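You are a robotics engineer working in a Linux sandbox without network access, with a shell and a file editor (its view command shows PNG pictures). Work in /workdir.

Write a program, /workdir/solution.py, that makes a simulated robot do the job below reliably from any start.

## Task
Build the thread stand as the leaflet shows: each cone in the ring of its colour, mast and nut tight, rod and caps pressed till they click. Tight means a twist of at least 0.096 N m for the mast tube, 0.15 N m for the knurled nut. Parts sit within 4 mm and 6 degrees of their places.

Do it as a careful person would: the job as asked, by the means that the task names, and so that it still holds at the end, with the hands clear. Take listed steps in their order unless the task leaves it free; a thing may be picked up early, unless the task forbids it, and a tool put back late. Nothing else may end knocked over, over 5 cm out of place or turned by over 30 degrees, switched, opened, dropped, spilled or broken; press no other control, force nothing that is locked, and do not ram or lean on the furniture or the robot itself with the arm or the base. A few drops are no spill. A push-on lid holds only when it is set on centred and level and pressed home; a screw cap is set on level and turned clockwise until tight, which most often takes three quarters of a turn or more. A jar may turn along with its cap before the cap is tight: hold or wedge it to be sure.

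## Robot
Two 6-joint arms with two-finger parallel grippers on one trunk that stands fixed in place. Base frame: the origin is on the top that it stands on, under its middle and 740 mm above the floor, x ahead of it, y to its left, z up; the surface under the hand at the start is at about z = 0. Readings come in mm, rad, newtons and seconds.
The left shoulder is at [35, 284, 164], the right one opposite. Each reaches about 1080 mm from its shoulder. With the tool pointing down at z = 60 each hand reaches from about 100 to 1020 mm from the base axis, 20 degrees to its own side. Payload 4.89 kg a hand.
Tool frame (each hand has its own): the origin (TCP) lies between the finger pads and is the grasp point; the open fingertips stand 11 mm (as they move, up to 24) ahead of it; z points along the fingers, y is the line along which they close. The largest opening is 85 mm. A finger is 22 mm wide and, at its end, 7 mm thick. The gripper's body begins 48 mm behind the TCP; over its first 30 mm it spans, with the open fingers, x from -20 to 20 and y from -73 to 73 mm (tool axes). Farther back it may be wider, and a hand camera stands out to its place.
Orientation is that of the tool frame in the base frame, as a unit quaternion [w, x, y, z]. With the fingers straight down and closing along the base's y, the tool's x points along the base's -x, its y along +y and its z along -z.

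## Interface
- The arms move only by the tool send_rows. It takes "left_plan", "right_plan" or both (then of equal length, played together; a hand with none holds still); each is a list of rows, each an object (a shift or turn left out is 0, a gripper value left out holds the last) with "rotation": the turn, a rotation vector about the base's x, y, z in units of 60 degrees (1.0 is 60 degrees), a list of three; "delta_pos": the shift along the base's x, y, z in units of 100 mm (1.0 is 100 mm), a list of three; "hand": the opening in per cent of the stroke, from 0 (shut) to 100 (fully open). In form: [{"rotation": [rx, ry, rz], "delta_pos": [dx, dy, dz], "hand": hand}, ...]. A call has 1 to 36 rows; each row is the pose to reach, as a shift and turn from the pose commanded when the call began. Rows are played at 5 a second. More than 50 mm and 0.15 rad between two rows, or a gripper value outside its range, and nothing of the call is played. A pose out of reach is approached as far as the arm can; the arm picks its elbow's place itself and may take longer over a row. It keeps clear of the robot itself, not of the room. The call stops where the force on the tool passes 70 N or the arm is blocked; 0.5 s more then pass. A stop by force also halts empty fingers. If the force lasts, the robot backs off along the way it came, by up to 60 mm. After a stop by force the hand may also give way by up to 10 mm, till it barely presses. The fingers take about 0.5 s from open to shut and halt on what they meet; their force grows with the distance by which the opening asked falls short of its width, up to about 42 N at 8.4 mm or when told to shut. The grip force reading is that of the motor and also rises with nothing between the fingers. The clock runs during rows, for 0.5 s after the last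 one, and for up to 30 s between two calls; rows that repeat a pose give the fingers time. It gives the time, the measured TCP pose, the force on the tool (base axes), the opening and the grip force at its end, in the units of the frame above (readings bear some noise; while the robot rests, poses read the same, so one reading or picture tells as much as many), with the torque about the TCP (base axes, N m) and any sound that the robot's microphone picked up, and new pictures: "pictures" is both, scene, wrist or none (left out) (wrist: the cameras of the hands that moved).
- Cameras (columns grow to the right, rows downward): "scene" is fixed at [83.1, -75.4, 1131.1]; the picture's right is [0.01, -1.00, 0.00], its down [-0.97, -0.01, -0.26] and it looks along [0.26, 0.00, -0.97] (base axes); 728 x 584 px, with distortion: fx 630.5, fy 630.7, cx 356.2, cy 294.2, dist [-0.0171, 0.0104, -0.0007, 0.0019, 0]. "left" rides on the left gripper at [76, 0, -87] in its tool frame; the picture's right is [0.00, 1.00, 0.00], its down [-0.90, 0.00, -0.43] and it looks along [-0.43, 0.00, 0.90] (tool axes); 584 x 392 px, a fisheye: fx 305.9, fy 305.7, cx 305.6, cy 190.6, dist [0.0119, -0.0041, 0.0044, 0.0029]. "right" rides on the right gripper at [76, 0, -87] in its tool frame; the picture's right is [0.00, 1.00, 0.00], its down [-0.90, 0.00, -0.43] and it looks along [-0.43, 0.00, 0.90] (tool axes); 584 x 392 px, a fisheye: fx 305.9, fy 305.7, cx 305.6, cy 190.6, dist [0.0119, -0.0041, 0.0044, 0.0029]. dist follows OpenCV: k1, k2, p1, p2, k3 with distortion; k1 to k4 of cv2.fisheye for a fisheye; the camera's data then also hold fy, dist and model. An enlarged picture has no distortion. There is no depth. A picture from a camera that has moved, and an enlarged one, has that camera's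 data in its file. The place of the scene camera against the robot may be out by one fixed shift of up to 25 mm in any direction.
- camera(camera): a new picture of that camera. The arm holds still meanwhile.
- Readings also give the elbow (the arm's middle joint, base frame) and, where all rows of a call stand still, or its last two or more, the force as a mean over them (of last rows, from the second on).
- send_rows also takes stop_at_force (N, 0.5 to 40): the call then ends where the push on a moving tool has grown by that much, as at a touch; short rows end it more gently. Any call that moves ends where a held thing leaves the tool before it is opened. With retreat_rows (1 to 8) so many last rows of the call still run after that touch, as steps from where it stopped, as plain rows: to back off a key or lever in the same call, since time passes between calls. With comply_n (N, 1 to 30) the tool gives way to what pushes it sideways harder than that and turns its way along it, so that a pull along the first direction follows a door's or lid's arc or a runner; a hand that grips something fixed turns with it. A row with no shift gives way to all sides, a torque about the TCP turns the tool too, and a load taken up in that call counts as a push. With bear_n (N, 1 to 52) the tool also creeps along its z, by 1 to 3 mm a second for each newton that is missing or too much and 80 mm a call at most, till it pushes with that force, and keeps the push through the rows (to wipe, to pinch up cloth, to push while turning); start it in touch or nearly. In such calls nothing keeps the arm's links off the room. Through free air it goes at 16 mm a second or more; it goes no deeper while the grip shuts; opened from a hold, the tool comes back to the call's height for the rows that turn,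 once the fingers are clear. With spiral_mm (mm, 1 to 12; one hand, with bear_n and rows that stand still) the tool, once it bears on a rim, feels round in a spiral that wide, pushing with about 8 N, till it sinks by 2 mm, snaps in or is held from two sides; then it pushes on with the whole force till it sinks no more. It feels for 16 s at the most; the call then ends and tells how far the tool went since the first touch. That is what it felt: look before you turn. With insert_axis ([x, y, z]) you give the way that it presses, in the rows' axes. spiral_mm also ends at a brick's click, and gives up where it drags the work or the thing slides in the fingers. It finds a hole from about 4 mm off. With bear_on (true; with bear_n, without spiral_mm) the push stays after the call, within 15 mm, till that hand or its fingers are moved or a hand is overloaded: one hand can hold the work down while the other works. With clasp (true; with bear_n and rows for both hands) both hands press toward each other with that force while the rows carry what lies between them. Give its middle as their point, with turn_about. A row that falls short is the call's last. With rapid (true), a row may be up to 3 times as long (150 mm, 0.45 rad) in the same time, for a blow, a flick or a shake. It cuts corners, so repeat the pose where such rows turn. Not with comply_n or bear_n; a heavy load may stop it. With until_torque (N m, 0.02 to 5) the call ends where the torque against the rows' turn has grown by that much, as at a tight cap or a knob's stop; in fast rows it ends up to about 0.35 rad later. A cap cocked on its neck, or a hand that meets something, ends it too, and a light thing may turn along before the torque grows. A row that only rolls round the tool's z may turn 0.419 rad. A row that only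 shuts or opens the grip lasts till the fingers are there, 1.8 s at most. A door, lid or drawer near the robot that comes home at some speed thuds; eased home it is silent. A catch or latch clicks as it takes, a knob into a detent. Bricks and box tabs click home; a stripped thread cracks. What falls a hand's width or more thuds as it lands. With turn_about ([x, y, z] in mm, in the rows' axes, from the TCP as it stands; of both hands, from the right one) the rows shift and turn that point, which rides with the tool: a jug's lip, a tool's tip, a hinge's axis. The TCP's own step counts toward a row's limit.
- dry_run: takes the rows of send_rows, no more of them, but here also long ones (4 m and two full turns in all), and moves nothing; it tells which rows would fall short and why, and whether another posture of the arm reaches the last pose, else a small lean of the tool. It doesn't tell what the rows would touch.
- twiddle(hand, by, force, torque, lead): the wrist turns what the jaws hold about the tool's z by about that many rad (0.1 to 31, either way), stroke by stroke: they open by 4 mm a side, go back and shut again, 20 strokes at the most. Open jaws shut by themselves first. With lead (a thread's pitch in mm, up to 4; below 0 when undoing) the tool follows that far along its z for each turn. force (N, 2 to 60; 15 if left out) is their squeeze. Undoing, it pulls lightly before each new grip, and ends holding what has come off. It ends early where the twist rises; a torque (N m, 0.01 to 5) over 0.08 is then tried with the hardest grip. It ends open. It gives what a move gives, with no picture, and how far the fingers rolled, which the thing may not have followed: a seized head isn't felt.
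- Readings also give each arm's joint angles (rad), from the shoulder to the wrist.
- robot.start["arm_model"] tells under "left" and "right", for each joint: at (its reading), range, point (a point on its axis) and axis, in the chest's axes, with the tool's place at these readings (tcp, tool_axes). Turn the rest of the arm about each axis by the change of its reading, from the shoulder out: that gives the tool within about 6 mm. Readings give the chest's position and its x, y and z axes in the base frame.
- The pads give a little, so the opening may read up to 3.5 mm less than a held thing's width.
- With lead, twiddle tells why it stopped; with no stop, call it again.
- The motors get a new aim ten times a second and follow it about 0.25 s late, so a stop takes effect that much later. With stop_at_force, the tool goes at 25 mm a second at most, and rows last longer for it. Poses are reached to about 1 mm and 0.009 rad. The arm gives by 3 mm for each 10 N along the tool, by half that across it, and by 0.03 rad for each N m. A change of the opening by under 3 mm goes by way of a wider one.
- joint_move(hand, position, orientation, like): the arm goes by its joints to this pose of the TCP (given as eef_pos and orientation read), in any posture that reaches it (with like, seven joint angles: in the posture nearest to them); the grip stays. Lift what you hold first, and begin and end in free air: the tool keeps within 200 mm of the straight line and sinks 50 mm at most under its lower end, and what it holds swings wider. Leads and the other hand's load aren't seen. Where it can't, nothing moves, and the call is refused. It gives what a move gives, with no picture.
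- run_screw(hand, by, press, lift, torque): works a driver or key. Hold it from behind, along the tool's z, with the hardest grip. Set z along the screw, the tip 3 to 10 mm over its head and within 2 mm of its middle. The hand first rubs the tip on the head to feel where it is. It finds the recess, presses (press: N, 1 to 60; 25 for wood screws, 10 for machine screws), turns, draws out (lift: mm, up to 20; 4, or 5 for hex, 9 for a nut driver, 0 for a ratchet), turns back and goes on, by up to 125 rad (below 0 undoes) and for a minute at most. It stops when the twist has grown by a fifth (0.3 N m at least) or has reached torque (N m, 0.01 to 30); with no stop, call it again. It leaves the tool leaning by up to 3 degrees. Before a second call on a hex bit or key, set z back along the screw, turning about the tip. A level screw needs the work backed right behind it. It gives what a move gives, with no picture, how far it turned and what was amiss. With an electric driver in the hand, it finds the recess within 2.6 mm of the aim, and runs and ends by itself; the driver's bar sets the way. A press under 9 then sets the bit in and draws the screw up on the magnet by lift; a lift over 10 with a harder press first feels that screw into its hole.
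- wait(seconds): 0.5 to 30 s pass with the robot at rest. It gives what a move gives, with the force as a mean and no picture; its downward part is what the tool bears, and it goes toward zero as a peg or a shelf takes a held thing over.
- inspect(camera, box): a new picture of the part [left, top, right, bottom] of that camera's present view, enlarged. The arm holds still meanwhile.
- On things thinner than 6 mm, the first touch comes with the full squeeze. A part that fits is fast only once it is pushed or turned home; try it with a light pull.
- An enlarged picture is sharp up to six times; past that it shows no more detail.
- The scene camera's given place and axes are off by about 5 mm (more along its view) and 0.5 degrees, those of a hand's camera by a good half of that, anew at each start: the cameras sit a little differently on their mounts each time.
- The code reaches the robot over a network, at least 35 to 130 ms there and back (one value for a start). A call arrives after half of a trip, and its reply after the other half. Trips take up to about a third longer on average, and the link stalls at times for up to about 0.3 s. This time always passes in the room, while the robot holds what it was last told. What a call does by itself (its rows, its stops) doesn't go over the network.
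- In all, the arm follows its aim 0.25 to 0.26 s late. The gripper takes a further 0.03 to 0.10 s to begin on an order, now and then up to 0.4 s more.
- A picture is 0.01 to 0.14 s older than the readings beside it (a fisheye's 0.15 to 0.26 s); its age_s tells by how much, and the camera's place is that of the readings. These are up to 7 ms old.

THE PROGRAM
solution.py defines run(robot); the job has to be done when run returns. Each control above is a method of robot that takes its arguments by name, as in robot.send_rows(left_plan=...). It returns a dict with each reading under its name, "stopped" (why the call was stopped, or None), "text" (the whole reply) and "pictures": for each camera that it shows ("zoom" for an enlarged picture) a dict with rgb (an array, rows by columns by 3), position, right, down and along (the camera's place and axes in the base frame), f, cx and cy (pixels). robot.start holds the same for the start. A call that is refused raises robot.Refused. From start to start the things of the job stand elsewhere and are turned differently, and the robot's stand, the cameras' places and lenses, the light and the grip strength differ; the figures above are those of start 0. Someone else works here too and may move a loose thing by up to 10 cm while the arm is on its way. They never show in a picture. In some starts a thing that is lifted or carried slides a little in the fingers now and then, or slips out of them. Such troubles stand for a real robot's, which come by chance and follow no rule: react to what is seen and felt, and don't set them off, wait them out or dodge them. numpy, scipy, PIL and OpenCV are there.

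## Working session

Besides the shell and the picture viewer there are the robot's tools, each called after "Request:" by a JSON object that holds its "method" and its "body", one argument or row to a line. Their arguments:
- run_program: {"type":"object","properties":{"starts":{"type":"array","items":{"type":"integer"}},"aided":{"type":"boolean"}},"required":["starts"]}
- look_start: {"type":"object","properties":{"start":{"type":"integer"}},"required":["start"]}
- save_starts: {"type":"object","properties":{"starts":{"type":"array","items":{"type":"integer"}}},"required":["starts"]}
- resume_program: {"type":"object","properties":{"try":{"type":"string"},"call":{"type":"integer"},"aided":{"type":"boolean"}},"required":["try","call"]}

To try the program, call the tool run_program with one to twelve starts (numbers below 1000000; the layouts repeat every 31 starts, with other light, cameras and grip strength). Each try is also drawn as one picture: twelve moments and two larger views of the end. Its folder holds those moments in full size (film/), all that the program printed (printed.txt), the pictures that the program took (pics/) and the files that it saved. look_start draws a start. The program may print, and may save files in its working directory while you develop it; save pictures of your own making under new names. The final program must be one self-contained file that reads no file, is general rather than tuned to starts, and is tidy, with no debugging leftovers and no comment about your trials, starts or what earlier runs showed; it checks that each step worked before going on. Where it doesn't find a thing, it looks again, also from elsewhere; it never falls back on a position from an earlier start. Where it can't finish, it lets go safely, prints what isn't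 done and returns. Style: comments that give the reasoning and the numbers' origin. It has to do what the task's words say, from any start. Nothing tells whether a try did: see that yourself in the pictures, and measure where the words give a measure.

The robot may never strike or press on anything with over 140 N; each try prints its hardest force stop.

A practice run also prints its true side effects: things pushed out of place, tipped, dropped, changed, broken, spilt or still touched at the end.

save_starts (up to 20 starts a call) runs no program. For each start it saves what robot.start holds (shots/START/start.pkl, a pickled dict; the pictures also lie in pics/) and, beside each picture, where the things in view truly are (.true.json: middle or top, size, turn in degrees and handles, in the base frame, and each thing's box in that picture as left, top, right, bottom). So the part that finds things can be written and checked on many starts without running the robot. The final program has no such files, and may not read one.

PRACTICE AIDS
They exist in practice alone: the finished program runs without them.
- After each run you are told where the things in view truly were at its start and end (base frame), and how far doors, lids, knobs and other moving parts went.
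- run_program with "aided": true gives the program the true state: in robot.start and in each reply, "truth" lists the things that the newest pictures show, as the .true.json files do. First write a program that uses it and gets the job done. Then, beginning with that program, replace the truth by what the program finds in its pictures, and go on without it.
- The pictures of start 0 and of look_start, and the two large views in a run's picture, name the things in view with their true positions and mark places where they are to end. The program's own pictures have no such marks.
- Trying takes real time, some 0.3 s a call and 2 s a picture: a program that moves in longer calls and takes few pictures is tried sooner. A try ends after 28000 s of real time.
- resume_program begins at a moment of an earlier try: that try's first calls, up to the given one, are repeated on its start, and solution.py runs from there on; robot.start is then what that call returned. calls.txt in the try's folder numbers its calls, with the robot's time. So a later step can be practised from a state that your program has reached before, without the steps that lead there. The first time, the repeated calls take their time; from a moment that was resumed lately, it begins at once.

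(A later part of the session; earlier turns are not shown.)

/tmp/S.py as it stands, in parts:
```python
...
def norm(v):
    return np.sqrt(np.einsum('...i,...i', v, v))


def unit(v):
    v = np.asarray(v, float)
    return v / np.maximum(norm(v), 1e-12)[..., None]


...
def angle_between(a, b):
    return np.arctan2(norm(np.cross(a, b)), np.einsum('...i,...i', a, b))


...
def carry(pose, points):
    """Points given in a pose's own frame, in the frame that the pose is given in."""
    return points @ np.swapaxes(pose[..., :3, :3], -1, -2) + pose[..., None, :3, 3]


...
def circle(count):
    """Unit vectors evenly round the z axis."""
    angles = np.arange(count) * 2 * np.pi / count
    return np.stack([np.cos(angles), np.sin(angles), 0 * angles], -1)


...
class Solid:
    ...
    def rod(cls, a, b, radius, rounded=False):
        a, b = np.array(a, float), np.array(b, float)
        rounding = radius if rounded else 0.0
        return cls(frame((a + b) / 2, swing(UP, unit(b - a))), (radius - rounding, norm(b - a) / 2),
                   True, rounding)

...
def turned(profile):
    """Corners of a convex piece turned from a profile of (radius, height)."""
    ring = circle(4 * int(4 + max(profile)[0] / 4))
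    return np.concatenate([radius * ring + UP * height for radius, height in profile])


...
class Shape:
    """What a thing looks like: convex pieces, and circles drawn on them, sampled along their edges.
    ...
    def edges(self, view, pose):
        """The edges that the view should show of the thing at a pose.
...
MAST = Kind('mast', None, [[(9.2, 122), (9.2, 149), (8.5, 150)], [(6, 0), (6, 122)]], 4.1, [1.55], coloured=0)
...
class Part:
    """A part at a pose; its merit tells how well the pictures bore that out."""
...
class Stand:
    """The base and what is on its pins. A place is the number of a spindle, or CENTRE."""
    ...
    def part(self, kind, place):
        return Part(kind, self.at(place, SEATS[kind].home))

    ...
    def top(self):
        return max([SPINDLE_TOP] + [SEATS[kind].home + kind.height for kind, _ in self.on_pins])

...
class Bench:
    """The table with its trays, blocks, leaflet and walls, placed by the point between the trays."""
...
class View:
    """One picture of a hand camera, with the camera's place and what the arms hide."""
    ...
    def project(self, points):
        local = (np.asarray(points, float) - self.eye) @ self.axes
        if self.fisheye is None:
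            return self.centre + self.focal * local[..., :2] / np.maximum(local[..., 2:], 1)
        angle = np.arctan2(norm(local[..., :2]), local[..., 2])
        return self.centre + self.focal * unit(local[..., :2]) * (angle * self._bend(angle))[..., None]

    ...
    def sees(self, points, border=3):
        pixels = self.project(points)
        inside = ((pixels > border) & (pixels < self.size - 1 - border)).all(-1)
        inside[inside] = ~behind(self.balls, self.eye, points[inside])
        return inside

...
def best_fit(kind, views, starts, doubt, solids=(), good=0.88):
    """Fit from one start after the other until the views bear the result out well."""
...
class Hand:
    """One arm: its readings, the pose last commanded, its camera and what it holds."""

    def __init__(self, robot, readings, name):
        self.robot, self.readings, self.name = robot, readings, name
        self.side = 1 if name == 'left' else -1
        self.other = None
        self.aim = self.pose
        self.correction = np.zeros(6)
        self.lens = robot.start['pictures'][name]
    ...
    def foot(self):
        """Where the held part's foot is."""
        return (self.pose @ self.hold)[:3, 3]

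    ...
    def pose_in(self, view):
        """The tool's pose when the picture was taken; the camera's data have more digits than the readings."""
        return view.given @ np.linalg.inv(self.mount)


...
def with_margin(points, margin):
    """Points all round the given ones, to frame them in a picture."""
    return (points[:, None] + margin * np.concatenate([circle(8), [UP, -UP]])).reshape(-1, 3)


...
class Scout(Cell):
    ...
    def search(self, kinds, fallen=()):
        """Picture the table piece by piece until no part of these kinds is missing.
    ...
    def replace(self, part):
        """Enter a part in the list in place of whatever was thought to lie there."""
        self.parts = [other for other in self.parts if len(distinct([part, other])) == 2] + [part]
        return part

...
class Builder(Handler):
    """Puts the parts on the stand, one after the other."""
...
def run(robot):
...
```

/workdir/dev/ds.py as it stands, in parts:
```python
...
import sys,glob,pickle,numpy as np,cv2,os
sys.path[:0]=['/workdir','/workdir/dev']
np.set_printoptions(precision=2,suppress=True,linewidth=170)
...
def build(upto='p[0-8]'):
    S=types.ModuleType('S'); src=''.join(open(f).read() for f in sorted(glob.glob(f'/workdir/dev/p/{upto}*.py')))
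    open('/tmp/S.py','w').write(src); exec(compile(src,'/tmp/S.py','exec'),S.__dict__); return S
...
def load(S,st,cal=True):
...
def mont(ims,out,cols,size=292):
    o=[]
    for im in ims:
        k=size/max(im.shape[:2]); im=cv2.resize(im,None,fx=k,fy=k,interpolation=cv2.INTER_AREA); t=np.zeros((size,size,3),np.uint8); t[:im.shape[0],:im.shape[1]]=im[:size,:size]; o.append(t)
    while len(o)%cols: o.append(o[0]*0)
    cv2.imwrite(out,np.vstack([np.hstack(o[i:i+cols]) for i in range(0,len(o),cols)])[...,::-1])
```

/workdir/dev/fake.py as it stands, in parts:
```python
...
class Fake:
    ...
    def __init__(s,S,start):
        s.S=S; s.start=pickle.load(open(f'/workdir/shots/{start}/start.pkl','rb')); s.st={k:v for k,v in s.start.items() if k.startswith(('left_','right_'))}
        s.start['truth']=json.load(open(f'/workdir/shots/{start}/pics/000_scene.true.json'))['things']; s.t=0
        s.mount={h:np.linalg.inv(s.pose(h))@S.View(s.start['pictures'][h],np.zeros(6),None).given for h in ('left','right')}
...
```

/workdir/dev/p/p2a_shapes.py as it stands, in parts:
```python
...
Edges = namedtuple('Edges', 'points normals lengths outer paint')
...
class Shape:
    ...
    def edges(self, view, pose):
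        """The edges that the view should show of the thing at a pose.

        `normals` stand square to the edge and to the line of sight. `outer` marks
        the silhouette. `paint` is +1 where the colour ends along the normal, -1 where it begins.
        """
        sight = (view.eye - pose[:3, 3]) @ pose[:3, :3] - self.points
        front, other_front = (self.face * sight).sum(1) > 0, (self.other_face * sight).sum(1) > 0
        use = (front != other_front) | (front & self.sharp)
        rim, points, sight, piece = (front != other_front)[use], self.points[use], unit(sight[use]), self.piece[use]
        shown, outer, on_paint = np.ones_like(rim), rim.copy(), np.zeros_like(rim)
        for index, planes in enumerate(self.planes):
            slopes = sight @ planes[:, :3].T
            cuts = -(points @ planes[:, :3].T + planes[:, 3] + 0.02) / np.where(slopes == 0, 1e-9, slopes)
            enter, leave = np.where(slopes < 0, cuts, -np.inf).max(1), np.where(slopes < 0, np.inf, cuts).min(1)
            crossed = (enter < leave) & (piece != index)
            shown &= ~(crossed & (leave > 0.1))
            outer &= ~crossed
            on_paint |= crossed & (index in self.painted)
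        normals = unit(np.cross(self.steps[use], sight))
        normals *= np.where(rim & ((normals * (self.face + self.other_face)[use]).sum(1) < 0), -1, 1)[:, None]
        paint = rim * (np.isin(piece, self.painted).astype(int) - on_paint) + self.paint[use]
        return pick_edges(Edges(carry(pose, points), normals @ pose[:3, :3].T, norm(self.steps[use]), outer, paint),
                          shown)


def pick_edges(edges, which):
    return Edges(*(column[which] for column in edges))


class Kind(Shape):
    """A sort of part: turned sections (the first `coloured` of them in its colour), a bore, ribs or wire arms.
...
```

```bash
cd /workdir && wc runs/019_start44/out.txt; cut -c1-210 runs/019_start44/out.txt | head -75
```

```text
  479  4935 30996 runs/019_start44/out.txt
[10 22s] find_bench [369.0, 30.0, 0.0] 
[10 22s] take_in teal cone[488, 200, 57] t2 m0.87; purple cone[117, 110, 49] t1 m0.74 
[10 22s] take_in teal cone[481, 198, 60] t0 m0.90; red cone[489, 511, 55] t0 m0.83; yellow cone[279, 481, 54] t13 m0.69 
[10 22s] take_in teal cone[486, 192, 59] t2 m0.79 
[10 22s] take_in  
[13 30s] fit_base 1v s0.93 d[0.7, -0.0, -2.6] 
[21 42s] fit_base 4v s0.91 d[2.6, -0.0, 2.5] at [401.2, 42.9, -0.2] corr [2.3, -1.6, -4.7, -0.4, -0.1, -0.0] 
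[24 51s] fit_base 1v s0.98 d[-0.6, 0.1, -0.5] 
[32 62s] fit_base 4v s0.93 d[-1.3, -3.7, 0.3] at [400.3, 42.4, -0.4] corr [-1.4, -2.8, -1.7, -0.4, -0.5, 0.3] 
[32 62s] find_bench [369.0, 30.0, 0.0] 
[34 65s] take_in teal cone[483, 198, 57] t0 m0.87; pad[372, 338, 14] t1 m0.85; cap[164, -24, 12] t1 m0.84; pad[185, 254, 7] t16 m0.81; purple cone[110, 108, 50] t1 m0.79; cap[179, -92, 9] t1 m0.76; cap[523, 188
[36 72s] take_in nut[506, 435, 18] t3 m0.92; red cone[493, 517, 50] t0 m0.85; pad[371, 338, 14] t1 m0.80; pad[599, 342, 6] t1 m0.79; yellow cone[279, 485, 51] t13 m0.73 
[38 77s] take_in pad[191, 468, 6] t1 m0.95; yellow cone[282, 483, 54] t13 m0.82 
[40 83s] take_in pad[187, 254, 6] t1 m0.91; purple cone[111, 109, 50] t1 m0.87 
[44 95s] take_in holder[175, -177, 19] t0 m0.91; cap[115, -282, 9] t1 m0.89; cap[182, -92, 9] t0 m0.89; holder[300, -232, 27] t0 m0.88; guide[448, -188, 14] t1 m0.87; holder[276, -352, 27] t0 m0.83; holder[345,
[44 95s] search missing [] (cpu 13)
[44 95s] plan_grasp mast right c3 lean1 open38 direct=True 
[46 101s] take_in mast[468, -365, 83] t1 m0.98; cap[368, -417, 13] t16 m0.83; holder[349, -343, 31] t12 m0.59 
[46 101s] plan_grasp mast right c1 lean1 open38 direct=True 
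[48 105s] pin_down mast[466, -364, 83] t1 m0.89 d[-1.7, 0.5, 0.5] 
[48 105s] plan_grasp mast right c0 lean1 open38 direct=True 
[50 109s] line F8 free short[0.7, 0.7, -0.6] F[-0.6, 0.5, 0.1] 
[51 110s] close_on mast w18.1 off[0.7, 0.7, -0.4] F[0.5, 1.2, 1.0] 
[54 116s] measure_hold m0.89 foot[-1.8, 1.0, 146.6] d[-2.4, 1.4, -2.7] axis[1.7, 0.1] 
[55 116s] fit_base 1v s0.95 d[1.2, 0.6, 0.3] 
[55 116s] measure_pin place 4 d[0.0, 0.0, 0.0] 
[58 120s] line F4 touch short[0.6, 0.0, 14.2] F[0.2, -0.1, 0.9] foot z33.2 w17.6 
[61 123s] line F4 touch short[0.8, -0.4, 14.2] F[0.2, 0.1, -0.3] foot z33.2 w17.6 
[64 126s] line F4 touch short[-1.7, -1.3, 5.6] F[-3.5, -4.5, 0.9] foot z24.6 w17.4 
[64 126s] peck mast True foot-top[-3.4, -1.0, -5.4] 
[65 128s] line F5 touch short[-1.7, -1.3, 9.6] F[-4.5, -3.3, 1.4] foot z24.6 w17.4 
[66 129s] line F8 touch short[-1.8, -1.2, 9.6] F[-3.1, -5.9, 1.9] foot z24.6 w17.4 
[67 130s] line F12 touch short[-1.8, -1.2, 9.6] F[-3.2, -4.5, 1.8] foot z24.6 w17.4 
setback: the mast sticks 4 mm short of its seat
[68 131s] line F7 touch short[-1.0, 0.5, -161.5] F[0.9, 2.5, -2.3] foot z24.5 w17.4 
[72 135s] fit_base 1v s0.93 d[1.0, 2.7, -0.0] 
[72 135s] inspect_seat mast[402, 45, 93] t1 m0.79 m0.79 d[1.1, 0.7, 1.8] yaw1.1 
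[74 140s] line F8 free short[-0.3, -0.3, 1.0] F[0.0, -0.6, 0.3] 
[75 140s] close_on mast w18.4 off[-0.2, -0.4, 1.2] F[0.4, -0.1, 0.6] 
[76 142s] line F5 touch short[-0.3, -0.3, 2.8] F[0.7, -0.2, 0.6] foot z17.7 w18.4 
[77 189s] twiddle {'fingers rolled': 12.566, 'strokes': 6} z 165.0 M [0.0, 0.0, 0.0]
[78 236s] twiddle {'fingers rolled': 12.566, 'strokes': 6} z 162.3 M [-0.01, 0.0, -0.02]
[79 247s] STOPPED twiddle the twist at the wrist rose to the torque asked for
[79 247s] twiddle {'fingers rolled': 0.035, 'strokes': 2} z 162.0 M [0.05, -0.01, 0.02]
[79 247s] screw True 
[83 252s] fit_base 1v s0.94 d[-0.1, -0.2, 0.1] 
[83 252s] inspect_seat mast[402, 45, 93] t0 m0.87 m0.87 d[-0.6, -0.4, 2.3] yaw3.2 
mast is in place
[83 252s] plan_grasp pad left c13 lean15 open75 direct=True 
[86 260s] take_in pad[187, 253, 6] t0 m0.89 
[86 260s] plan_grasp pad left c10 lean15 open75 direct=True 
[88 263s] pin_down pad[187, 254, 6] t1 m0.91 d[0.0, 0.4, 0.1] 
[88 263s] plan_grasp pad left c9 lean15 open75 direct=True 
[90 270s] line F8 free short[1.6, 1.7, -1.2] F[0.5, 0.7, -0.9] 
[91 272s] close_on pad w55.6 off[1.5, 1.7, -1.3] F[-0.2, 0.2, 0.3] 
[94 277s] measure_hold m0.94 foot[-1.9, -0.3, 21.6] d[0.8, 1.7, -1.2] axis[15.2, 2.6] 
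[95 277s] fit_base 1v s0.94 d[-1.5, -1.2, 0.2] 
[96 277s] measure_pin place 0 d[0.0, 0.2, 0.0] 
[99 281s] line F4 free short[0.4, 0.4, -0.5] F[0.9, 0.8, -0.8] foot z130.6 w55.6 
[99 281s] peck pad True foot-top[0.3, 0.4, -11.5] 
[100 283s] line F5 touch short[-0.1, 0.9, 32.3] F[-0.5, 0.0, -0.6] foot z109.9 w55.6 
[101 286s] line F8 free short[0.5, 0.9, 0.6] F[0.1, -1.0, 1.3] foot z78.3 w55.6 
[102 286s] fit_base 1v s0.93 d[-0.2, 0.2, -0.4] 
[106 291s] fit_base 1v s0.96 d[0.2, 0.3, 0.0] 
[106 291s] inspect_seat pad[444, 97, 22] t0 m0.92 m0.92 d[0.1, -0.2, 0.2] yaw1.0 
pad is in place
[106 291s] plan_grasp pad left c3 lean1 open75 direct=True 
[108 294s] take_in pad[372, 338, 14] t0 m0.88 
[108 294s] plan_grasp pad left c1 lean0 open75 direct=True 
[110 297s] pin_down pad[372, 338, 14] t0 m0.89 d[0.0, 0.2, -0.2] 
[110 297s] plan_grasp pad left c0 lean0 open75 direct=True 
[112 303s] line F8 free short[-1.1, 0.5, 0.1] F[-0.6, 1.0, 1.1] 
[113 305s] close_on pad w55.2 off[-1.1, 0.4, 0.0] F[-0.2, 0.0, 0.2] 
[116 310s] measure_hold m0.92 foot[-1.3, -0.2, 21.4] d[-0.1, -0.0, -0.6] axis[0.6, 1.3] 
[117 310s] fit_base 1v s0.95 d[0.2, 0.1, 0.0] 
```

```bash
cd /workdir
grep -hE "measure_hold|peck|F4 " runs/019_start{32,33,34,37,42,44}/out.txt >/dev/null
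cat > dev/stat1.py <<'EOF'
# per kind: in-hand fit, misses before the pin was found, final offset
import sys,re,glob,collections,numpy as np
np.set_printoptions(precision=1,suppress=True,linewidth=170)
R=collections.defaultdict(list)
for f in sorted(sum([glob.glob(f'/workdir/runs/{a}*/out.txt') for a in sys.argv[1:]],[])):
    hold=None;n=0;hand=None
    for l in open(f):
        m=re.search(r'plan_grasp .* (left|right) c\S+ lean(\d+)',l)
        if m: hand,lean=m[1][0],int(m[2])
        m=re.search(r'measure_hold m(\S+) foot(\[.*?\]) d(\[.*?\]) axis(\[.*?\])',l)
        if m: hold=[float(m[1])]+eval(m[2])[1:2]+eval(m[3])+eval(m[4]); n=0
        if 'line F4' in l: n+=1
        m=re.search(r'peck (.*) (True|False) foot-top(\[.*?\])',l)
        if m: R[m[1].split()[-1],hand].append((hold,n*(1 if m[2]=='True' else -1),eval(m[3])))
for k,v in sorted(R.items()):
    H=np.array([x[0] for x in v]); F=np.array([x[2] for x in v])
    print(k,'pecks',[x[1] for x in v],'merit min %.2f'%H[:,0].min(),'y',H[:,1].mean().round(1),'d',H[:,2:5].mean(0),'sd',H[:,2:5].std(0),'axisy',H[:,6].mean().round(1),'|off|',np.hypot(*F.T[:2]).mean().round(1))
EOF
python3 dev/stat1.py 019
```

```text
('cap', 'l') pecks [1, 1, 1, 1, 1, 1] merit min 0.93 y 0.2 d [ 0.  -0.4 -0.1] sd [0.3 0.9 0.6] axisy 0.2 |off| 0.6
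('cap', 'r') pecks [1, 1, 1, 1, 2] merit min 0.92 y 0.8 d [-0.3  1.   1. ] sd [0.8 0.4 0.2] axisy -0.4 |off| 0.6
('cone', 'l') pecks [1, 1, 1, 1, 1, 1, 1, 1, 1, 1, 1, 1] merit min 0.82 y 0.1 d [-0.   0.3  0.3] sd [0.2 0.8 0.6] axisy 0.0 |off| 0.7
('guide', 'r') pecks [1] merit min 0.90 y 0.8 d [0.3 1.1 0.3] sd [0. 0. 0.] axisy 1.2 |off| 1.2
('holder', 'l') pecks [1, 1, 1] merit min 0.93 y 0.2 d [-0.1 -0.3 -0.2] sd [0.3 0.2 0.2] axisy -0.0 |off| 0.5
('holder', 'r') pecks [-4, 1, 1, 1, 1, 1, 1, 1, -4, 1, 4, -4, 1, -4, 1, 1] merit min 0.62 y 0.3 d [-0.2  0.6 -0.2] sd [1.6 0.6 1.9] axisy -0.0 |off| 0.8
('mast', 'r') pecks [-4, -10, 1, 2, 1, 2, 2, 3] merit min 0.80 y 0.6 d [-1.   0.3 -1.6] sd [0.8 0.6 1.1] axisy 0.2 |off| 2.4
('nut', 'l') pecks [1] merit min 0.95 y -0.1 d [-0.6 -0.9  0.6] sd [0. 0. 0.] axisy 0.1 |off| 0.5
('pad', 'l') pecks [1, 1, 1, 2, 1, 1, 1, 1, 1, 1, 1, 1, 1, 1] merit min 0.82 y 0.1 d [ 0.4  0.2 -0.6] sd [0.6 0.7 0.7] axisy 0.4 |off| 0.6
('pad', 'r') pecks [1, 1, 1, 1] merit min 0.91 y 0.7 d [ 0.1  1.1 -1. ] sd [0.8 0.3 1.1] axisy -0.9 |off| 0.5
('rod', 'r') pecks [1] merit min 0.90 y 0.7 d [-0.1  0.5  1.2] sd [0. 0. 0.] axisy 0.4 |off| 0.8
```

```bash
cd /workdir && for s in 32 33 34 37 42; do echo "== $s"; awk '/close_on mast/{p=1} p{print} /mast is in place|not on its pin/{exit}' runs/019_start$s/out.txt | grep -vE "fit_base|measure_pin|plan_grasp|STOPPED tw" | sed -E "s/'fingers rolled': //; s/, /,/g" | cut -c1-110 | head -26; done
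```

```text
== 32
[67 165s] close_on mast w17.0 off[0.8,-0.1,-0.1] F[0.1,0.3,1.0] 
[70 171s] measure_hold m0.80 foot[1.1,0.6,147.2] d[0.4,1.0,-2.3] axis[-0.2,0.4] 
[74 176s] line F4 touch short[0.3,-0.2,13.5] F[0.6,0.5,0.9] foot z33.2 w17.0 
[77 179s] line F4 touch short[0.7,-0.4,13.6] F[0.3,0.1,1.4] foot z33.3 w17.0 
[80 182s] line F4 touch short[-0.4,0.0,13.4] F[0.0,-0.1,0.2] foot z33.1 w17.0 
[83 185s] line F4 touch short[0.1,-0.1,13.5] F[-0.9,-0.6,0.8] foot z33.2 w17.0 
[84 185s] peck mast False foot-top[-1.6,-0.8,7.3] 
[87 189s] measure_hold m0.81 foot[0.8,0.9,146.6] d[-0.3,0.3,-0.7] axis[0.1,0.3] 
[91 193s] line F4 touch short[-0.1,0.6,14.2] F[0.7,-0.3,0.3] foot z34.0 w17.0 
[94 196s] line F4 touch short[-0.3,0.2,13.9] F[-0.2,-0.2,0.0] foot z33.7 w17.0 
[97 199s] line F4 touch short[0.0,0.3,14.0] F[-0.4,0.0,0.4] foot z33.9 w17.0 
[100 202s] line F4 touch short[0.1,-0.1,14.0] F[-0.1,0.1,0.2] foot z33.9 w17.0 
[103 205s] line F4 touch short[-0.2,-0.6,13.9] F[0.3,-1.0,0.9] foot z33.8 w17.0 
[106 208s] line F4 touch short[-0.5,-0.3,13.7] F[-0.2,0.1,0.3] foot z33.5 w17.0 
[109 211s] line F4 touch short[0.5,0.3,13.4] F[-0.6,0.5,-0.7] foot z33.2 w17.0 
[112 214s] line F4 touch short[0.7,0.6,14.0] F[-1.0,0.2,0.1] foot z33.8 w17.0 
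[115 216s] line F4 touch short[0.2,0.1,13.8] F[0.0,-0.7,0.8] foot z33.6 w17.0 
[118 219s] line F4 touch short[-0.3,0.3,13.9] F[-0.3,0.6,-0.1] foot z33.7 w17.0 
[119 220s] peck mast False foot-top[-1.8,-1.9,8.2] 
[122 223s] measure_hold m0.86 foot[0.2,1.1,145.7] d[-0.6,0.2,-0.9] axis[0.6,0.2] 
[126 228s] line F4 touch short[-1.8,-0.0,6.5] F[-5.8,-0.8,-0.2] foot z26.2 w17.0 
[126 228s] peck mast True foot-top[-1.8,-0.1,-4.5] 
[127 230s] line F5 touch short[-2.3,-0.1,10.3] F[-6.8,1.0,0.5] foot z26.0 w17.0 
[128 231s] line F8 touch short[-2.3,-0.1,10.3] F[-4.5,0.0,0.6] foot z26.0 w17.0 
[129 232s] line F12 touch short[-2.2,0.0,10.3] F[-6.5,-0.9,3.4] foot z26.0 w17.0 
setback: the mast sticks 4 mm short of its seat
== 33
[97 214s] close_on mast w17.3 off[0.6,0.5,-0.1] F[-0.3,-0.2,1.0] 
[100 220s] measure_hold m0.86 foot[-0.5,1.0,149.6] d[-1.6,0.4,0.1] axis[1.3,-0.2] 
[104 225s] line F4 touch short[0.3,0.5,12.5] F[-0.3,0.8,0.0] foot z32.0 w17.3 
[107 229s] line F4 touch short[-0.9,-0.6,3.8] F[1.3,0.0,0.4] foot z23.3 w17.3 
[107 229s] peck mast True foot-top[-1.0,-1.3,-7.2] 
[108 230s] line F5 touch short[-0.7,-0.2,7.8] F[-1.0,-4.2,1.9] foot z23.3 w17.3 
[109 269s] twiddle {12.566,'strokes': 5} z 170.4 M [0.04,-0.02,0.01]
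[110 324s] twiddle {12.566,'strokes': 6} z 168.0 M [0.0,0.03,0.03]
[111 335s] twiddle {0.035,'strokes': 2} z 168.2 M [0.01,-0.02,0.01]
[111 335s] screw True 
[115 340s] inspect_seat mast[401,149,94] t0 m0.87 m0.87 d[-0.4,0.6,2.6] yaw2.7 
mast is in place
== 34
[89 232s] close_on mast w18.3 off[-0.3,0.0,0.1] F[-0.2,0.1,1.1] 
[92 238s] measure_hold m0.93 foot[-1.8,-0.3,147.0] d[-0.7,-0.3,-2.8] axis[1.6,0.3] 
[96 243s] line F4 touch short[-1.9,-0.7,5.2] F[-1.9,-3.6,1.1] foot z24.9 w18.3 
[96 243s] peck mast True foot-top[-2.0,-1.1,-5.8] 
[97 244s] line F5 touch short[-1.7,-0.9,9.2] F[-2.6,-1.8,1.6] foot z25.0 w18.3 
[98 292s] twiddle {12.566,'strokes': 6} z 169.6 M [-0.03,-0.01,-0.04]
[99 348s] twiddle {11.921,'strokes': 7} z 167.3 M [0.03,-0.01,0.02]
[99 348s] screw True 
[103 352s] inspect_seat mast[402,142,95] t1 m0.89 m0.89 d[0.3,0.3,3.5] yaw-1.3 
[105 356s] line F8 free short[0.8,0.8,0.5] F[-0.1,0.5,-0.5] 
[106 358s] close_on mast w18.3 off[0.9,0.4,0.6] F[-0.3,0.1,0.1] 
[107 358s] line F5 touch short[0.9,0.5,4.5] F[-1.2,0.5,-0.4] foot z20.4 w18.3 
[108 370s] twiddle {0.384,'strokes': 2} z 170.5 M [-0.02,-0.03,-0.02]
[108 370s] screw True 
[112 375s] inspect_seat mast[401,143,95] t1 m0.87 m0.87 d[0.5,-0.0,3.5] yaw2.7 
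setback: the mast is not home
[114 377s] inspect_seat mast[401,143,95] t1 m0.91 m0.91 d[0.5,0.2,3.5] yaw-0.2 
[116 382s] line F8 free short[0.2,0.4,-0.2] F[0.4,0.6,-0.2] 
[117 383s] close_on mast w18.7 off[0.3,0.3,-0.0] F[0.5,0.0,0.9] 
[118 384s] line F5 touch short[0.4,0.3,4.5] F[1.2,-1.0,0.2] foot z20.4 w18.7 
[119 396s] twiddle {0.384,'strokes': 2} z 170.0 M [0.0,-0.02,-0.01]
[119 396s] screw True 
[123 400s] inspect_seat mast[401,143,97] t2 m0.86 m0.86 d[2.5,0.4,5.5] yaw1.9 
setback: the mast is not home
[125 402s] inspect_seat mast[401,143,96] t1 m0.83 m0.83 d[0.2,-0.2,3.6] yaw-4.4 
[127 407s] line F8 free short[-0.6,0.2,0.6] F[0.6,-0.6,-1.1] 
== 37
[53 124s] close_on mast w18.5 off[0.4,-0.1,0.7] F[-0.7,-0.1,0.9] 
[56 130s] measure_hold m0.96 foot[-1.3,0.2,147.6] d[-1.2,-0.2,-2.7] axis[1.6,0.2] 
[60 134s] line F4 touch short[0.5,-0.9,14.3] F[0.4,-0.4,-1.4] foot z35.0 w18.5 
[63 138s] line F4 touch short[-0.4,-1.5,5.4] F[1.3,-5.4,-1.3] foot z26.1 w18.5 
[63 138s] peck mast True foot-top[-1.6,-3.1,-5.6] 
[64 139s] line F5 touch short[-0.2,-1.4,9.4] F[-0.4,-3.4,2.2] foot z26.1 w18.5 
[65 186s] twiddle {12.566,'strokes': 6} z 170.8 M [0.01,-0.01,0.0]
[66 241s] twiddle {12.566,'strokes': 7} z 168.1 M [0.01,0.04,0.01]
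[67 253s] twiddle {0.384,'strokes': 2} z 168.2 M [0.0,0.0,0.02]
[67 253s] screw True 
[71 257s] inspect_seat mast[223,25,95] t0 m0.90 m0.90 d[-0.5,-0.4,2.3] yaw-2.2 
mast is in place
== 42
[103 271s] close_on mast w18.4 off[0.1,-0.5,-0.2] F[0.5,0.4,1.6] 
[106 276s] measure_hold m0.89 foot[-0.8,0.7,148.8] d[-1.7,-0.4,-0.6] axis[0.8,0.0] 
[110 281s] line F4 touch short[0.4,-0.4,11.6] F[0.1,0.4,-0.8] foot z31.6 w18.0 
[113 285s] line F4 touch short[-0.4,-1.4,3.6] F[0.1,-3.9,0.5] foot z23.6 w17.3 
[113 285s] peck mast True foot-top[-1.3,-1.2,-7.4] 
[114 286s] line F5 touch short[-0.3,-1.5,7.6] F[-1.1,-0.6,0.7] foot z23.6 w17.3 
[115 335s] twiddle {12.566,'strokes': 6} z 169.2 M [-0.01,-0.02,0.0]
[116 382s] twiddle {12.566,'strokes': 6} z 166.3 M [0.0,0.02,0.01]
[117 393s] twiddle {0.035,'strokes': 2} z 166.3 M [0.0,0.02,0.0]
[117 393s] screw True 
[121 398s] inspect_seat mast[325,121,94] t0 m0.85 m0.85 d[-0.6,-0.4,2.6] yaw3.7 
mast is in place
```

```bash
cd /workdir && cat > dev/sn.py <<'EOF'
# snapshots of whole-program runs: snaps(S,run) -> list of dicts with .view ; state(S,run,snap) -> Builder at that moment
import sys; sys.path.insert(0,'/workdir/dev')
from ds import *
def many(f):
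    f=open(f,'rb'); o=[]
    while True:
        try: o.append(pickle.load(f))
        except Exception: return o
def rdir(run): return run if run.startswith('/') else '/workdir/runs/'+run.replace('_','_start')
def snaps(run):
    o=many(rdir(run)+'/snaps.pkl')
    for s in o: s['run']=run; s['who']=[b for b in s['by'] if b not in('look_at','<listcomp>')][-1]
    return o
def kinds(S): return {k.name:k for k in S.ORDER}
def view(S,s):
    v=S.View.__new__(S.View); v.__dict__.update(s['view']); v.file=glob.glob(f"{rdir(s['run'])}/pics/{s['n']:03d}_*.png")[0]
    v.rgb=cv2.imread(v.file)[...,::-1].copy(); return v
def state(S,s):
    class R:
        start=pickle.load(open(rdir(s['run'])+'/start.pkl','rb'))
        class Refused(Exception): pass
    b=S.Builder(R); K=kinds(S); b.left.readings.update(s['readings'])
    for h in b.hands: h.__dict__.update(s['hands'][h.name]); h.held=h.held and K[h.held]
    if s['bench']: b.bench=S.Bench(s['bench']['middle'][:2]); b.bench.__dict__.update(s['bench'])
    if s['stand']: b.stand=S.Stand(s['stand'][0]); b.stand.colours=s['stand'][1]; b.stand.on_pins=[(K[k],p) for k,p in s['stand'][2]]
    b.parts=[S.Part(K[k],p,m) for k,p,m in s['parts']]; b.done=s['done']
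    return b,getattr(b,s['hand'])
def at(S,run,n):
    s=[s for s in snaps(run) if s['n']==n][0]; return (s,view(S,s),*state(S,s))
def draw(v,things,crop=None,k=1):
    im=cv2.resize(v.rgb,None,fx=k,fy=k,interpolation=cv2.INTER_CUBIC)
    for shape,pose in things:
        for p in (v.project(shape.edges(v,pose).points)+.5)*k-.5: cv2.circle(im,tuple(int(round(x*8)) for x in p),7,(255,0,255),-1,cv2.LINE_AA,3)
    if crop is not None:
        px=v.project(crop)*k; lo=np.maximum(px.min(0),0).astype(int); hi=px.max(0).astype(int); im=im[lo[1]:hi[1],lo[0]:hi[0]]
    return im
def P(p): return f'{p.kind.name}{p.middle.round().astype(int).tolist()} t{np.degrees(np.arccos(min(1,p.pose[2,2]))):.0f} m{p.merit:.2f}'
EOF
cat > /tmp/a.py <<'EOF'
import sys; sys.path.insert(0,'/workdir/dev')
from sn import *
S=build(); ims=[]
s,v,b,h=at(S,'019_44',54); s2,v2,b2,h2=at(S,'019_44',55)
pose=h.pose_in(v)@h2.hold; ims.append(draw(v,[(S.MAST,pose)]))
stud=S.Shape([S.turned([(4,16),(4,30)])],[],[])
ims.append(draw(v2,[(stud,b2.stand.pose)],S.with_margin(b2.stand.at(4,22)[None,:3,3],22),4))
s,v,b,h=at(S,'019_44',106); p=b.stand.part(S.MAST,4); ims.append(draw(v,[(S.MAST,p.pose)],S.with_margin(b.stand.at(4,22)[None,:3,3],22),4))
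s,v,b,h=at(S,'019_44',83); p=b.stand.part(S.MAST,4); ims.append(draw(v,[(S.MAST,p.pose)],S.with_margin(p.points,8),2))
mont(ims,'v/a.png',4,380)
EOF
export OMP_NUM_THREADS=1 OPENBLAS_NUM_THREADS=1; python3 /tmp/a.py
```

```text
Traceback (most recent call last):
  File "/tmp/a.py", line 4, in <module>
    s,v,b,h=at(S,'019_44',54); s2,v2,b2,h2=at(S,'019_44',55)
            ~~^^^^^^^^^^^^^^^
  File "/workdir/dev/sn.py", line 29, in at
    s=[s for s in snaps(run) if s['n']==n][0]; return (s,view(S,s),*state(S,s))
                                                         ~~~~^^^^^
  File "/workdir/dev/sn.py", line 16, in view
    v=S.View.__new__(S.View); v.__dict__.update(s['view']); v.file=glob.glob(f"{rdir(s['run'])}/pics/{s['n']:03d}_*.png")[0]
                                                                   ~~~~~~~~~~~~~~~~~~~~~~~~~~~~~~~~~~~~~~~~~~~~~~~~~~~~~~^^^
IndexError: list index out of range
```

View /workdir/v/a.png

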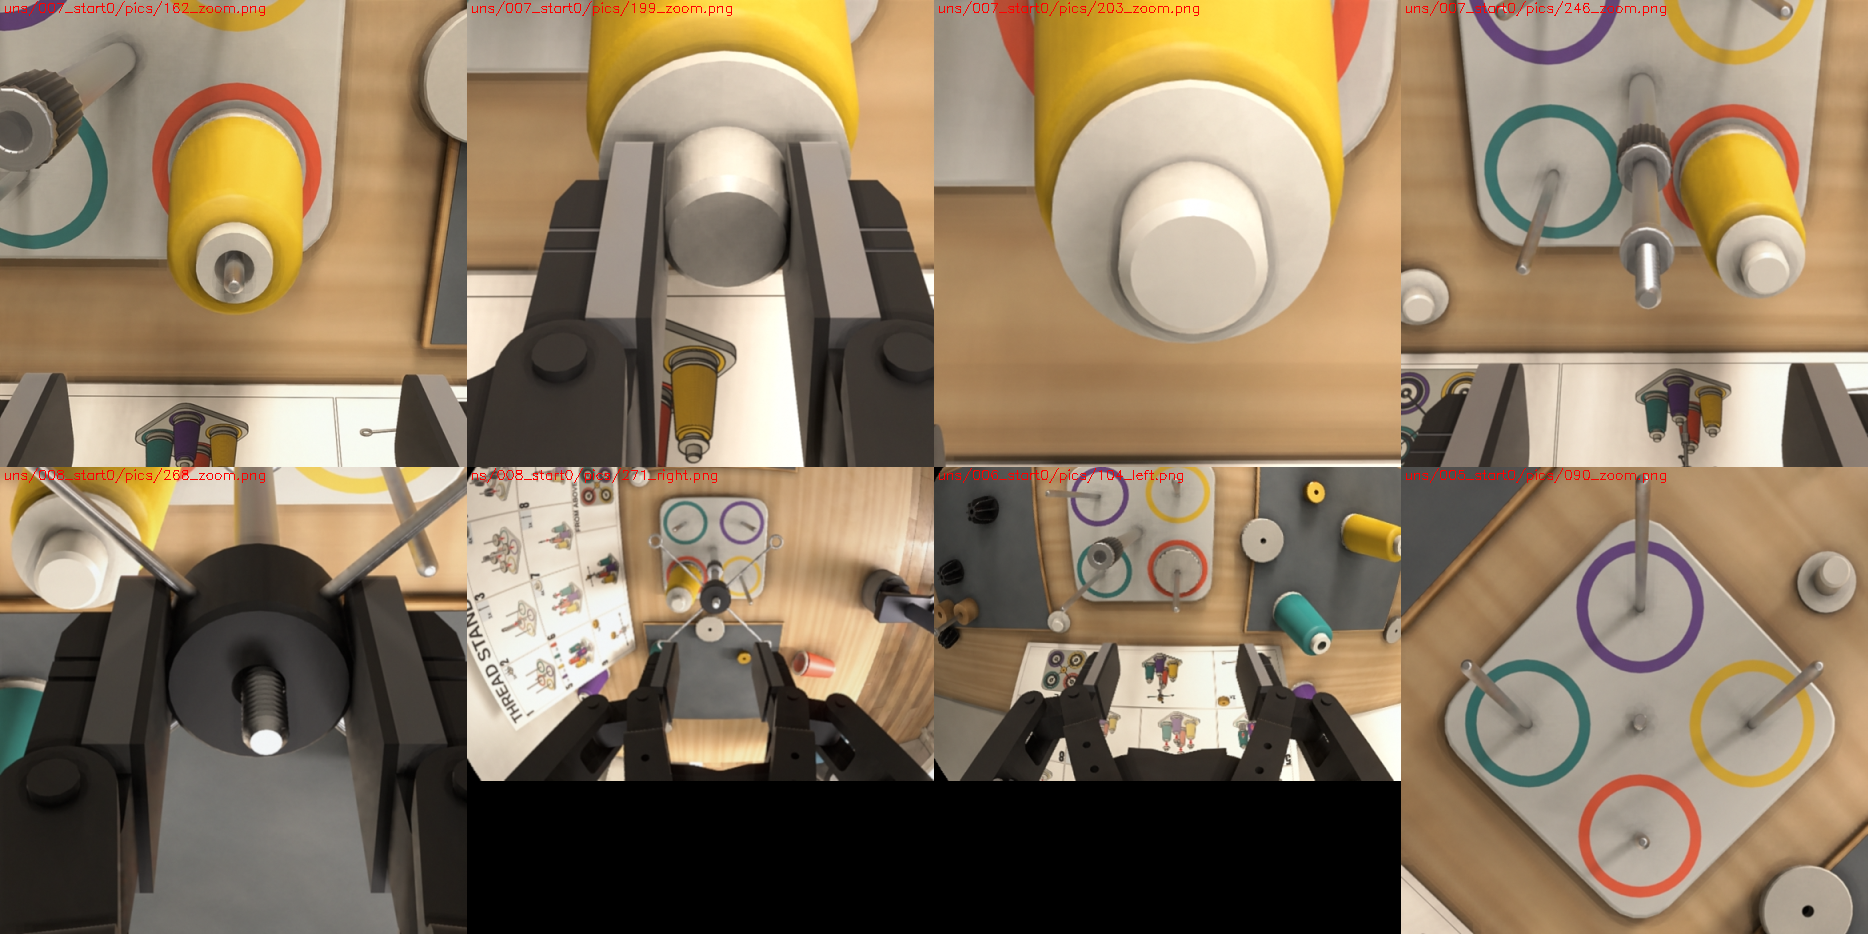

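```bash
cd /workdir && ls runs/019_start44/ ; ls runs/019_start44/pics/*.png | wc -l; ls runs/019_start44/pics/*.png | sed 's/.*\///; s/.png//' | tr '\n' ' ' | cut -c1-900; echo; du -sh runs/019_start44; python3 -c "
import sys; sys.path.insert(0,'dev')
from sn import *
print([s['n'] for s in snaps('019_44')][:40], len(snaps('019_44')))"
```

```text
calls.pkl
calls.txt
film
film.png
out.txt
pics
printed.txt
snaps.pkl
solution.py
start.pkl
171
000_left 000_right 000_scene 002_left 006_left 009_right 013_right 017_zoom 020_zoom 022_zoom 025_zoom 027_zoom 031_zoom 034_zoom 036_zoom 039_zoom 041_zoom 044_zoom 047_zoom 050_zoom 053_zoom 058_zoom 061_zoom 063_zoom 071_zoom 072_zoom 091_zoom 106_zoom 109_zoom 112_zoom 118_zoom 119_zoom 121_zoom 127_left 131_zoom 134_zoom 136_zoom 143_zoom 144_zoom 145_zoom 150_left 154_zoom 157_zoom 159_zoom 164_zoom 171_zoom 173_zoom 180_zoom 181_zoom 182_zoom 187_left 192_zoom 194_zoom 196_zoom 203_zoom 204_zoom 205_zoom 210_left 214_zoom 218_zoom 220_zoom 226_zoom 227_zoom 228_zoom 243_right 247_zoom 249_zoom 252_zoom 261_zoom 263_zoom 266_zoom 273_zoom 275_zoom 282_zoom 283_zoom 284_zoom 285_zoom 301_zoom 302_zoom 303_zoom 308_right 313_zoom 315_zoom 317_zoom 323_zoom 324_zoom 325_zoom 342_zoom 343_zoom 344_zoom 350_right 354_zoom 356_zoom 359_zoom 361_zoom 367_zoom 368_zoom 369_zoom 374_right 3

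76M	runs/019_start44
[2, 5, 7, 10, 13, 15, 17, 19, 21, 24, 26, 28, 30, 32, 34, 36, 38, 40, 44, 46, 48, 54, 55, 72, 83, 86, 88, 94, 95, 96, 102, 106, 108, 110, 116, 117, 118, 123, 127, 129] 168
```

```bash
cd /workdir && python3 - <<'EOF'
p='dev/sn.py'; s=open(p).read()
s=s.replace("""    for s in o: s['run']=run;""","""    fs=sorted((f for f in glob.glob(rdir(run)+'/pics/*.png') if '/000_' not in f),key=lambda f:int(f.split('/')[-1].split('_')[0]))
    for s,f in zip(o,fs): s['file']=f; s['run']=run;""").replace("""glob.glob(f"{rdir(s['run'])}/pics/{s['n']:03d}_*.png")[0]""","s['file']")
open(p,'w').write(s)
EOF
sed -n 1,7p runs/019_start44/calls.txt; export OMP_NUM_THREADS=1 OPENBLAS_NUM_THREADS=1; rm v/a.png; python3 /tmp/a.py
```

```text
1 4.2 s send_rows
2 4.2 s camera
3 9.4 s send_rows
4 10.7 s send_rows
5 10.8 s camera
6 15.9 s send_rows
7 16.0 s camera
```

View /workdir/v/a.png

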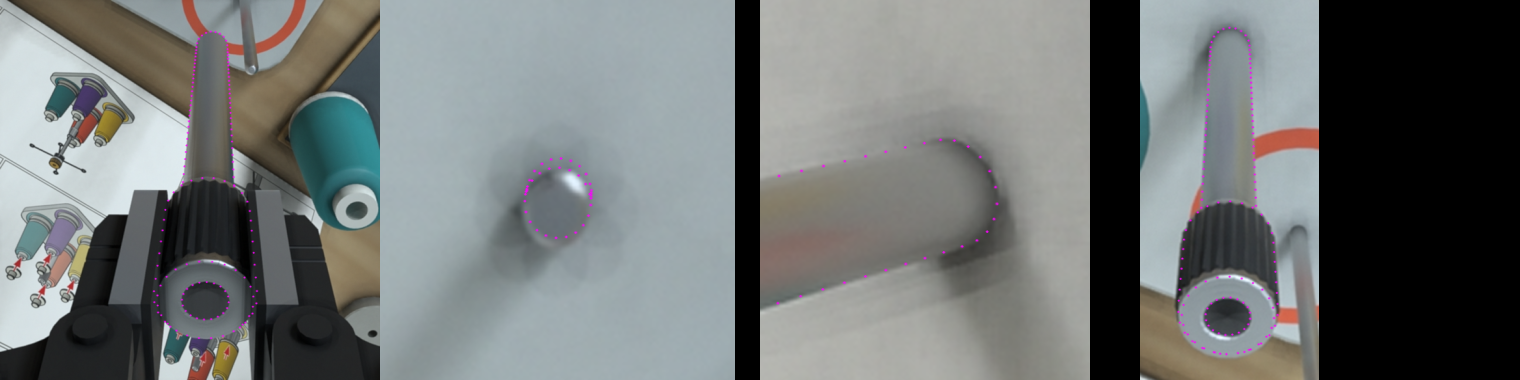

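```bash
cd /workdir && cat > /tmp/a.py <<'EOF'
import sys; sys.path.insert(0,'/workdir/dev')
from sn import *
S=build(); ims=[]
D=[]
for run in ('019_33','019_34','019_37','019_42','019_44'):
    ss=snaps(run)
    for s,nx in zip(ss,ss[1:]):
        if s['who']=='inspect_seat' and s['done']<9:
            v=view(S,s); pose=S.Stand(nx['stand'][0]).at(4,16)
            if v.sees(S.carry(pose,S.MAST.sparse)).mean()>.95: D.append((v,pose,s['done']))
print(len(D),[d[2] for d in D])
sl=[np.degrees(S.angle_between(v.eye-p[:3,3]-150*S.UP,S.UP)) for v,p,_ in D]; print(np.round(sl))
for i in np.argsort(sl)[::-1][[0,2,5]]:
    v,p,_=D[i]; ims.append(draw(v,[(S.MAST,p)],S.with_margin(S.carry(p,np.array([[0,0,122.],[0,0,150]])),12),3))
s,v,b,h=at(S,'019_32',70); s2,v2,b2,h2=at(S,'019_32',71)
pose=h.pose_in(v)@h2.hold; ims.append(draw(v,[(S.MAST,pose)]))
mont(ims,'v/a.png',4,400)
EOF
export OMP_NUM_THREADS=1 OPENBLAS_NUM_THREADS=1; rm v/a.png; python3 /tmp/a.py
```

```text
30 [0, 2, 5, 6, 0, 0, 0, 0, 0, 0, 1, 5, 6, 8, 0, 1, 0, 1, 2, 3, 4, 5, 6, 7, 8, 0, 0, 4, 7, 8]
[32. 35. 35. 41. 33. 33. 32. 32. 33. 33. 40. 39. 37. 29. 32. 32. 32. 36. 44. 44. 37. 23. 37. 29. 29. 33. 33. 40. 29. 37.]
```

View /workdir/v/a.png

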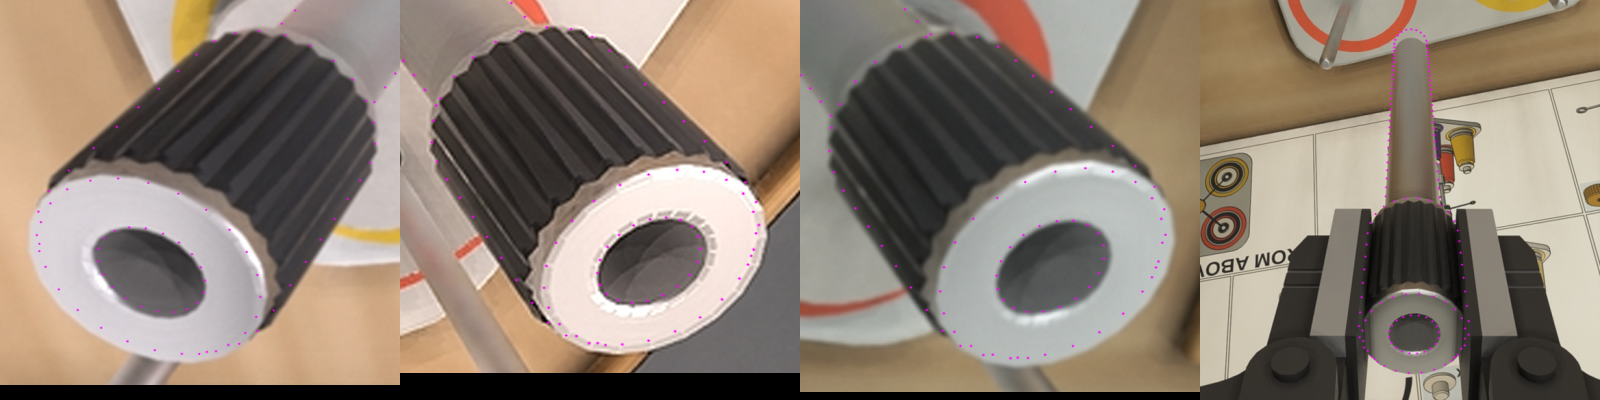

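```bash
cd /workdir && python3 - <<'EOF'
p='dev/p/p2a_shapes.py'; s=open(p).read()
s=s.replace("""        normals = unit(np.cross(self.steps[use], sight))
        normals *= np.where""","""        normals = np.cross(self.steps[use], sight)
        normals *= np.where""").replace("""        return pick_edges(Edges(carry(pose, points), normals @ pose[:3, :3].T, norm(self.steps[use]), outer, paint),
                          shown)""","""        edges = Edges(carry(pose, points), unit(normals) @ pose[:3, :3].T, norm(normals), outer, paint)
        return pick_edges(edges, shown)""").replace("""        `normals` stand square to the edge and to the line of sight. `outer` marks
        the silhouette. `paint` is +1 where the colour ends along the normal, -1 where it begins.""","""        `normals` stand square to the edge and to the line of sight, `lengths` are foreshortened, `outer`
        marks the silhouette. `paint` is +1 where the colour ends along the normal, -1 where it begins.""")
open(p,'w').write(s)
EOF
cat > /tmp/b.py <<'EOF'
import sys; sys.path.insert(0,'/workdir/dev')
from sn import *
S=build(); D=[]
for run in ('019_33','019_34','019_37','019_42','019_44'):
    ss=snaps(run)
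    for s,nx in zip(ss,ss[1:]):
        if s['who']=='inspect_seat' and s['done']<9:
            v=view(S,s); pose=S.Stand(nx['stand'][0]).at(4,16)
            if v.sees(S.carry(pose,S.MAST.sparse)).mean()>.95: D.append((v,pose,s['done']))
def test(name,sec,bore):
    K=S.Kind('m',None,sec,bore,[1.55],coloured=0); o=[]
    for v,p,_ in D:
        f=S.best_fit(K,[v],[p],(1.5,1.5,3,.04,.04,.1)); d=S.unit((v.eye-p[:3,3])*[1,1,0]); e=S.carry(f.pose,np.array([[0,0,0],[0,0,150.]]))-S.carry(p,np.array([[0,0,0],[0,0,150.]]))
        o.append([f.merit,e[0]@d,e[1]@d,e[1,2]])
    print(name,np.mean(o,0),np.std(o,0))
test('old',S.MAST.sections,4.1)
for r,top in ((9.3,[(9.3,149.5),(8.8,150)]),(9.4,[(9.4,148),(9.1,149.7),(8.8,150)]),(9.5,[(9.5,148),(9.1,150)]),(9.4,[(9.4,148),(9.2,150)])):
  for lo in (122,123):
    test(f'{r} {top} {lo}',[[(r,lo)]+top,[(6,0),(6,lo)]],4.1)
test('two',[[(9.45,123),(9.45,148)],[(9.1,148),(9.1,150)],[(6,0),(6,123)]],4.1)
test('two b',[[(9.45,123),(9.45,148)],[(9.1,148),(9.1,150)],[(6.1,0),(6.1,123)]],4.25)
EOF
export OMP_NUM_THREADS=1 OPENBLAS_NUM_THREADS=1; python3 /tmp/b.py
```

```text
old [0.89 0.57 2.13 3.84] [0.06 0.62 0.37 0.68]
9.3 [(9.3, 149.5), (8.8, 150)] 122 [0.88 0.25 1.32 2.38] [0.05 0.54 0.54 0.62]
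9.3 [(9.3, 149.5), (8.8, 150)] 123 [0.88 0.53 2.06 3.27] [0.05 0.6  0.35 0.52]
9.4 [(9.4, 148), (9.1, 149.7), (8.8, 150)] 122 [0.9  0.18 1.38 2.52] [0.05 0.59 0.29 0.5 ]
9.4 [(9.4, 148), (9.1, 149.7), (8.8, 150)] 123 [0.9  0.44 1.69 2.84] [0.05 0.58 0.3  0.51]
9.5 [(9.5, 148), (9.1, 150)] 122 [ 0.89 -0.04  0.32  0.97] [0.06 0.48 0.27 0.43]
9.5 [(9.5, 148), (9.1, 150)] 123 [0.9  0.23 0.78 1.47] [0.05 0.51 0.31 0.35]
9.4 [(9.4, 148), (9.2, 150)] 122 [0.88 0.   0.34 0.94] [0.05 0.45 0.51 0.65]
9.4 [(9.4, 148), (9.2, 150)] 123 [0.89 0.33 1.09 1.78] [0.05 0.57 0.52 0.45]
two [0.89 0.35 0.85 1.63] [0.06 0.48 0.43 0.45]
two b [0.9  0.19 0.75 1.43] [0.05 0.47 0.46 0.47]
```

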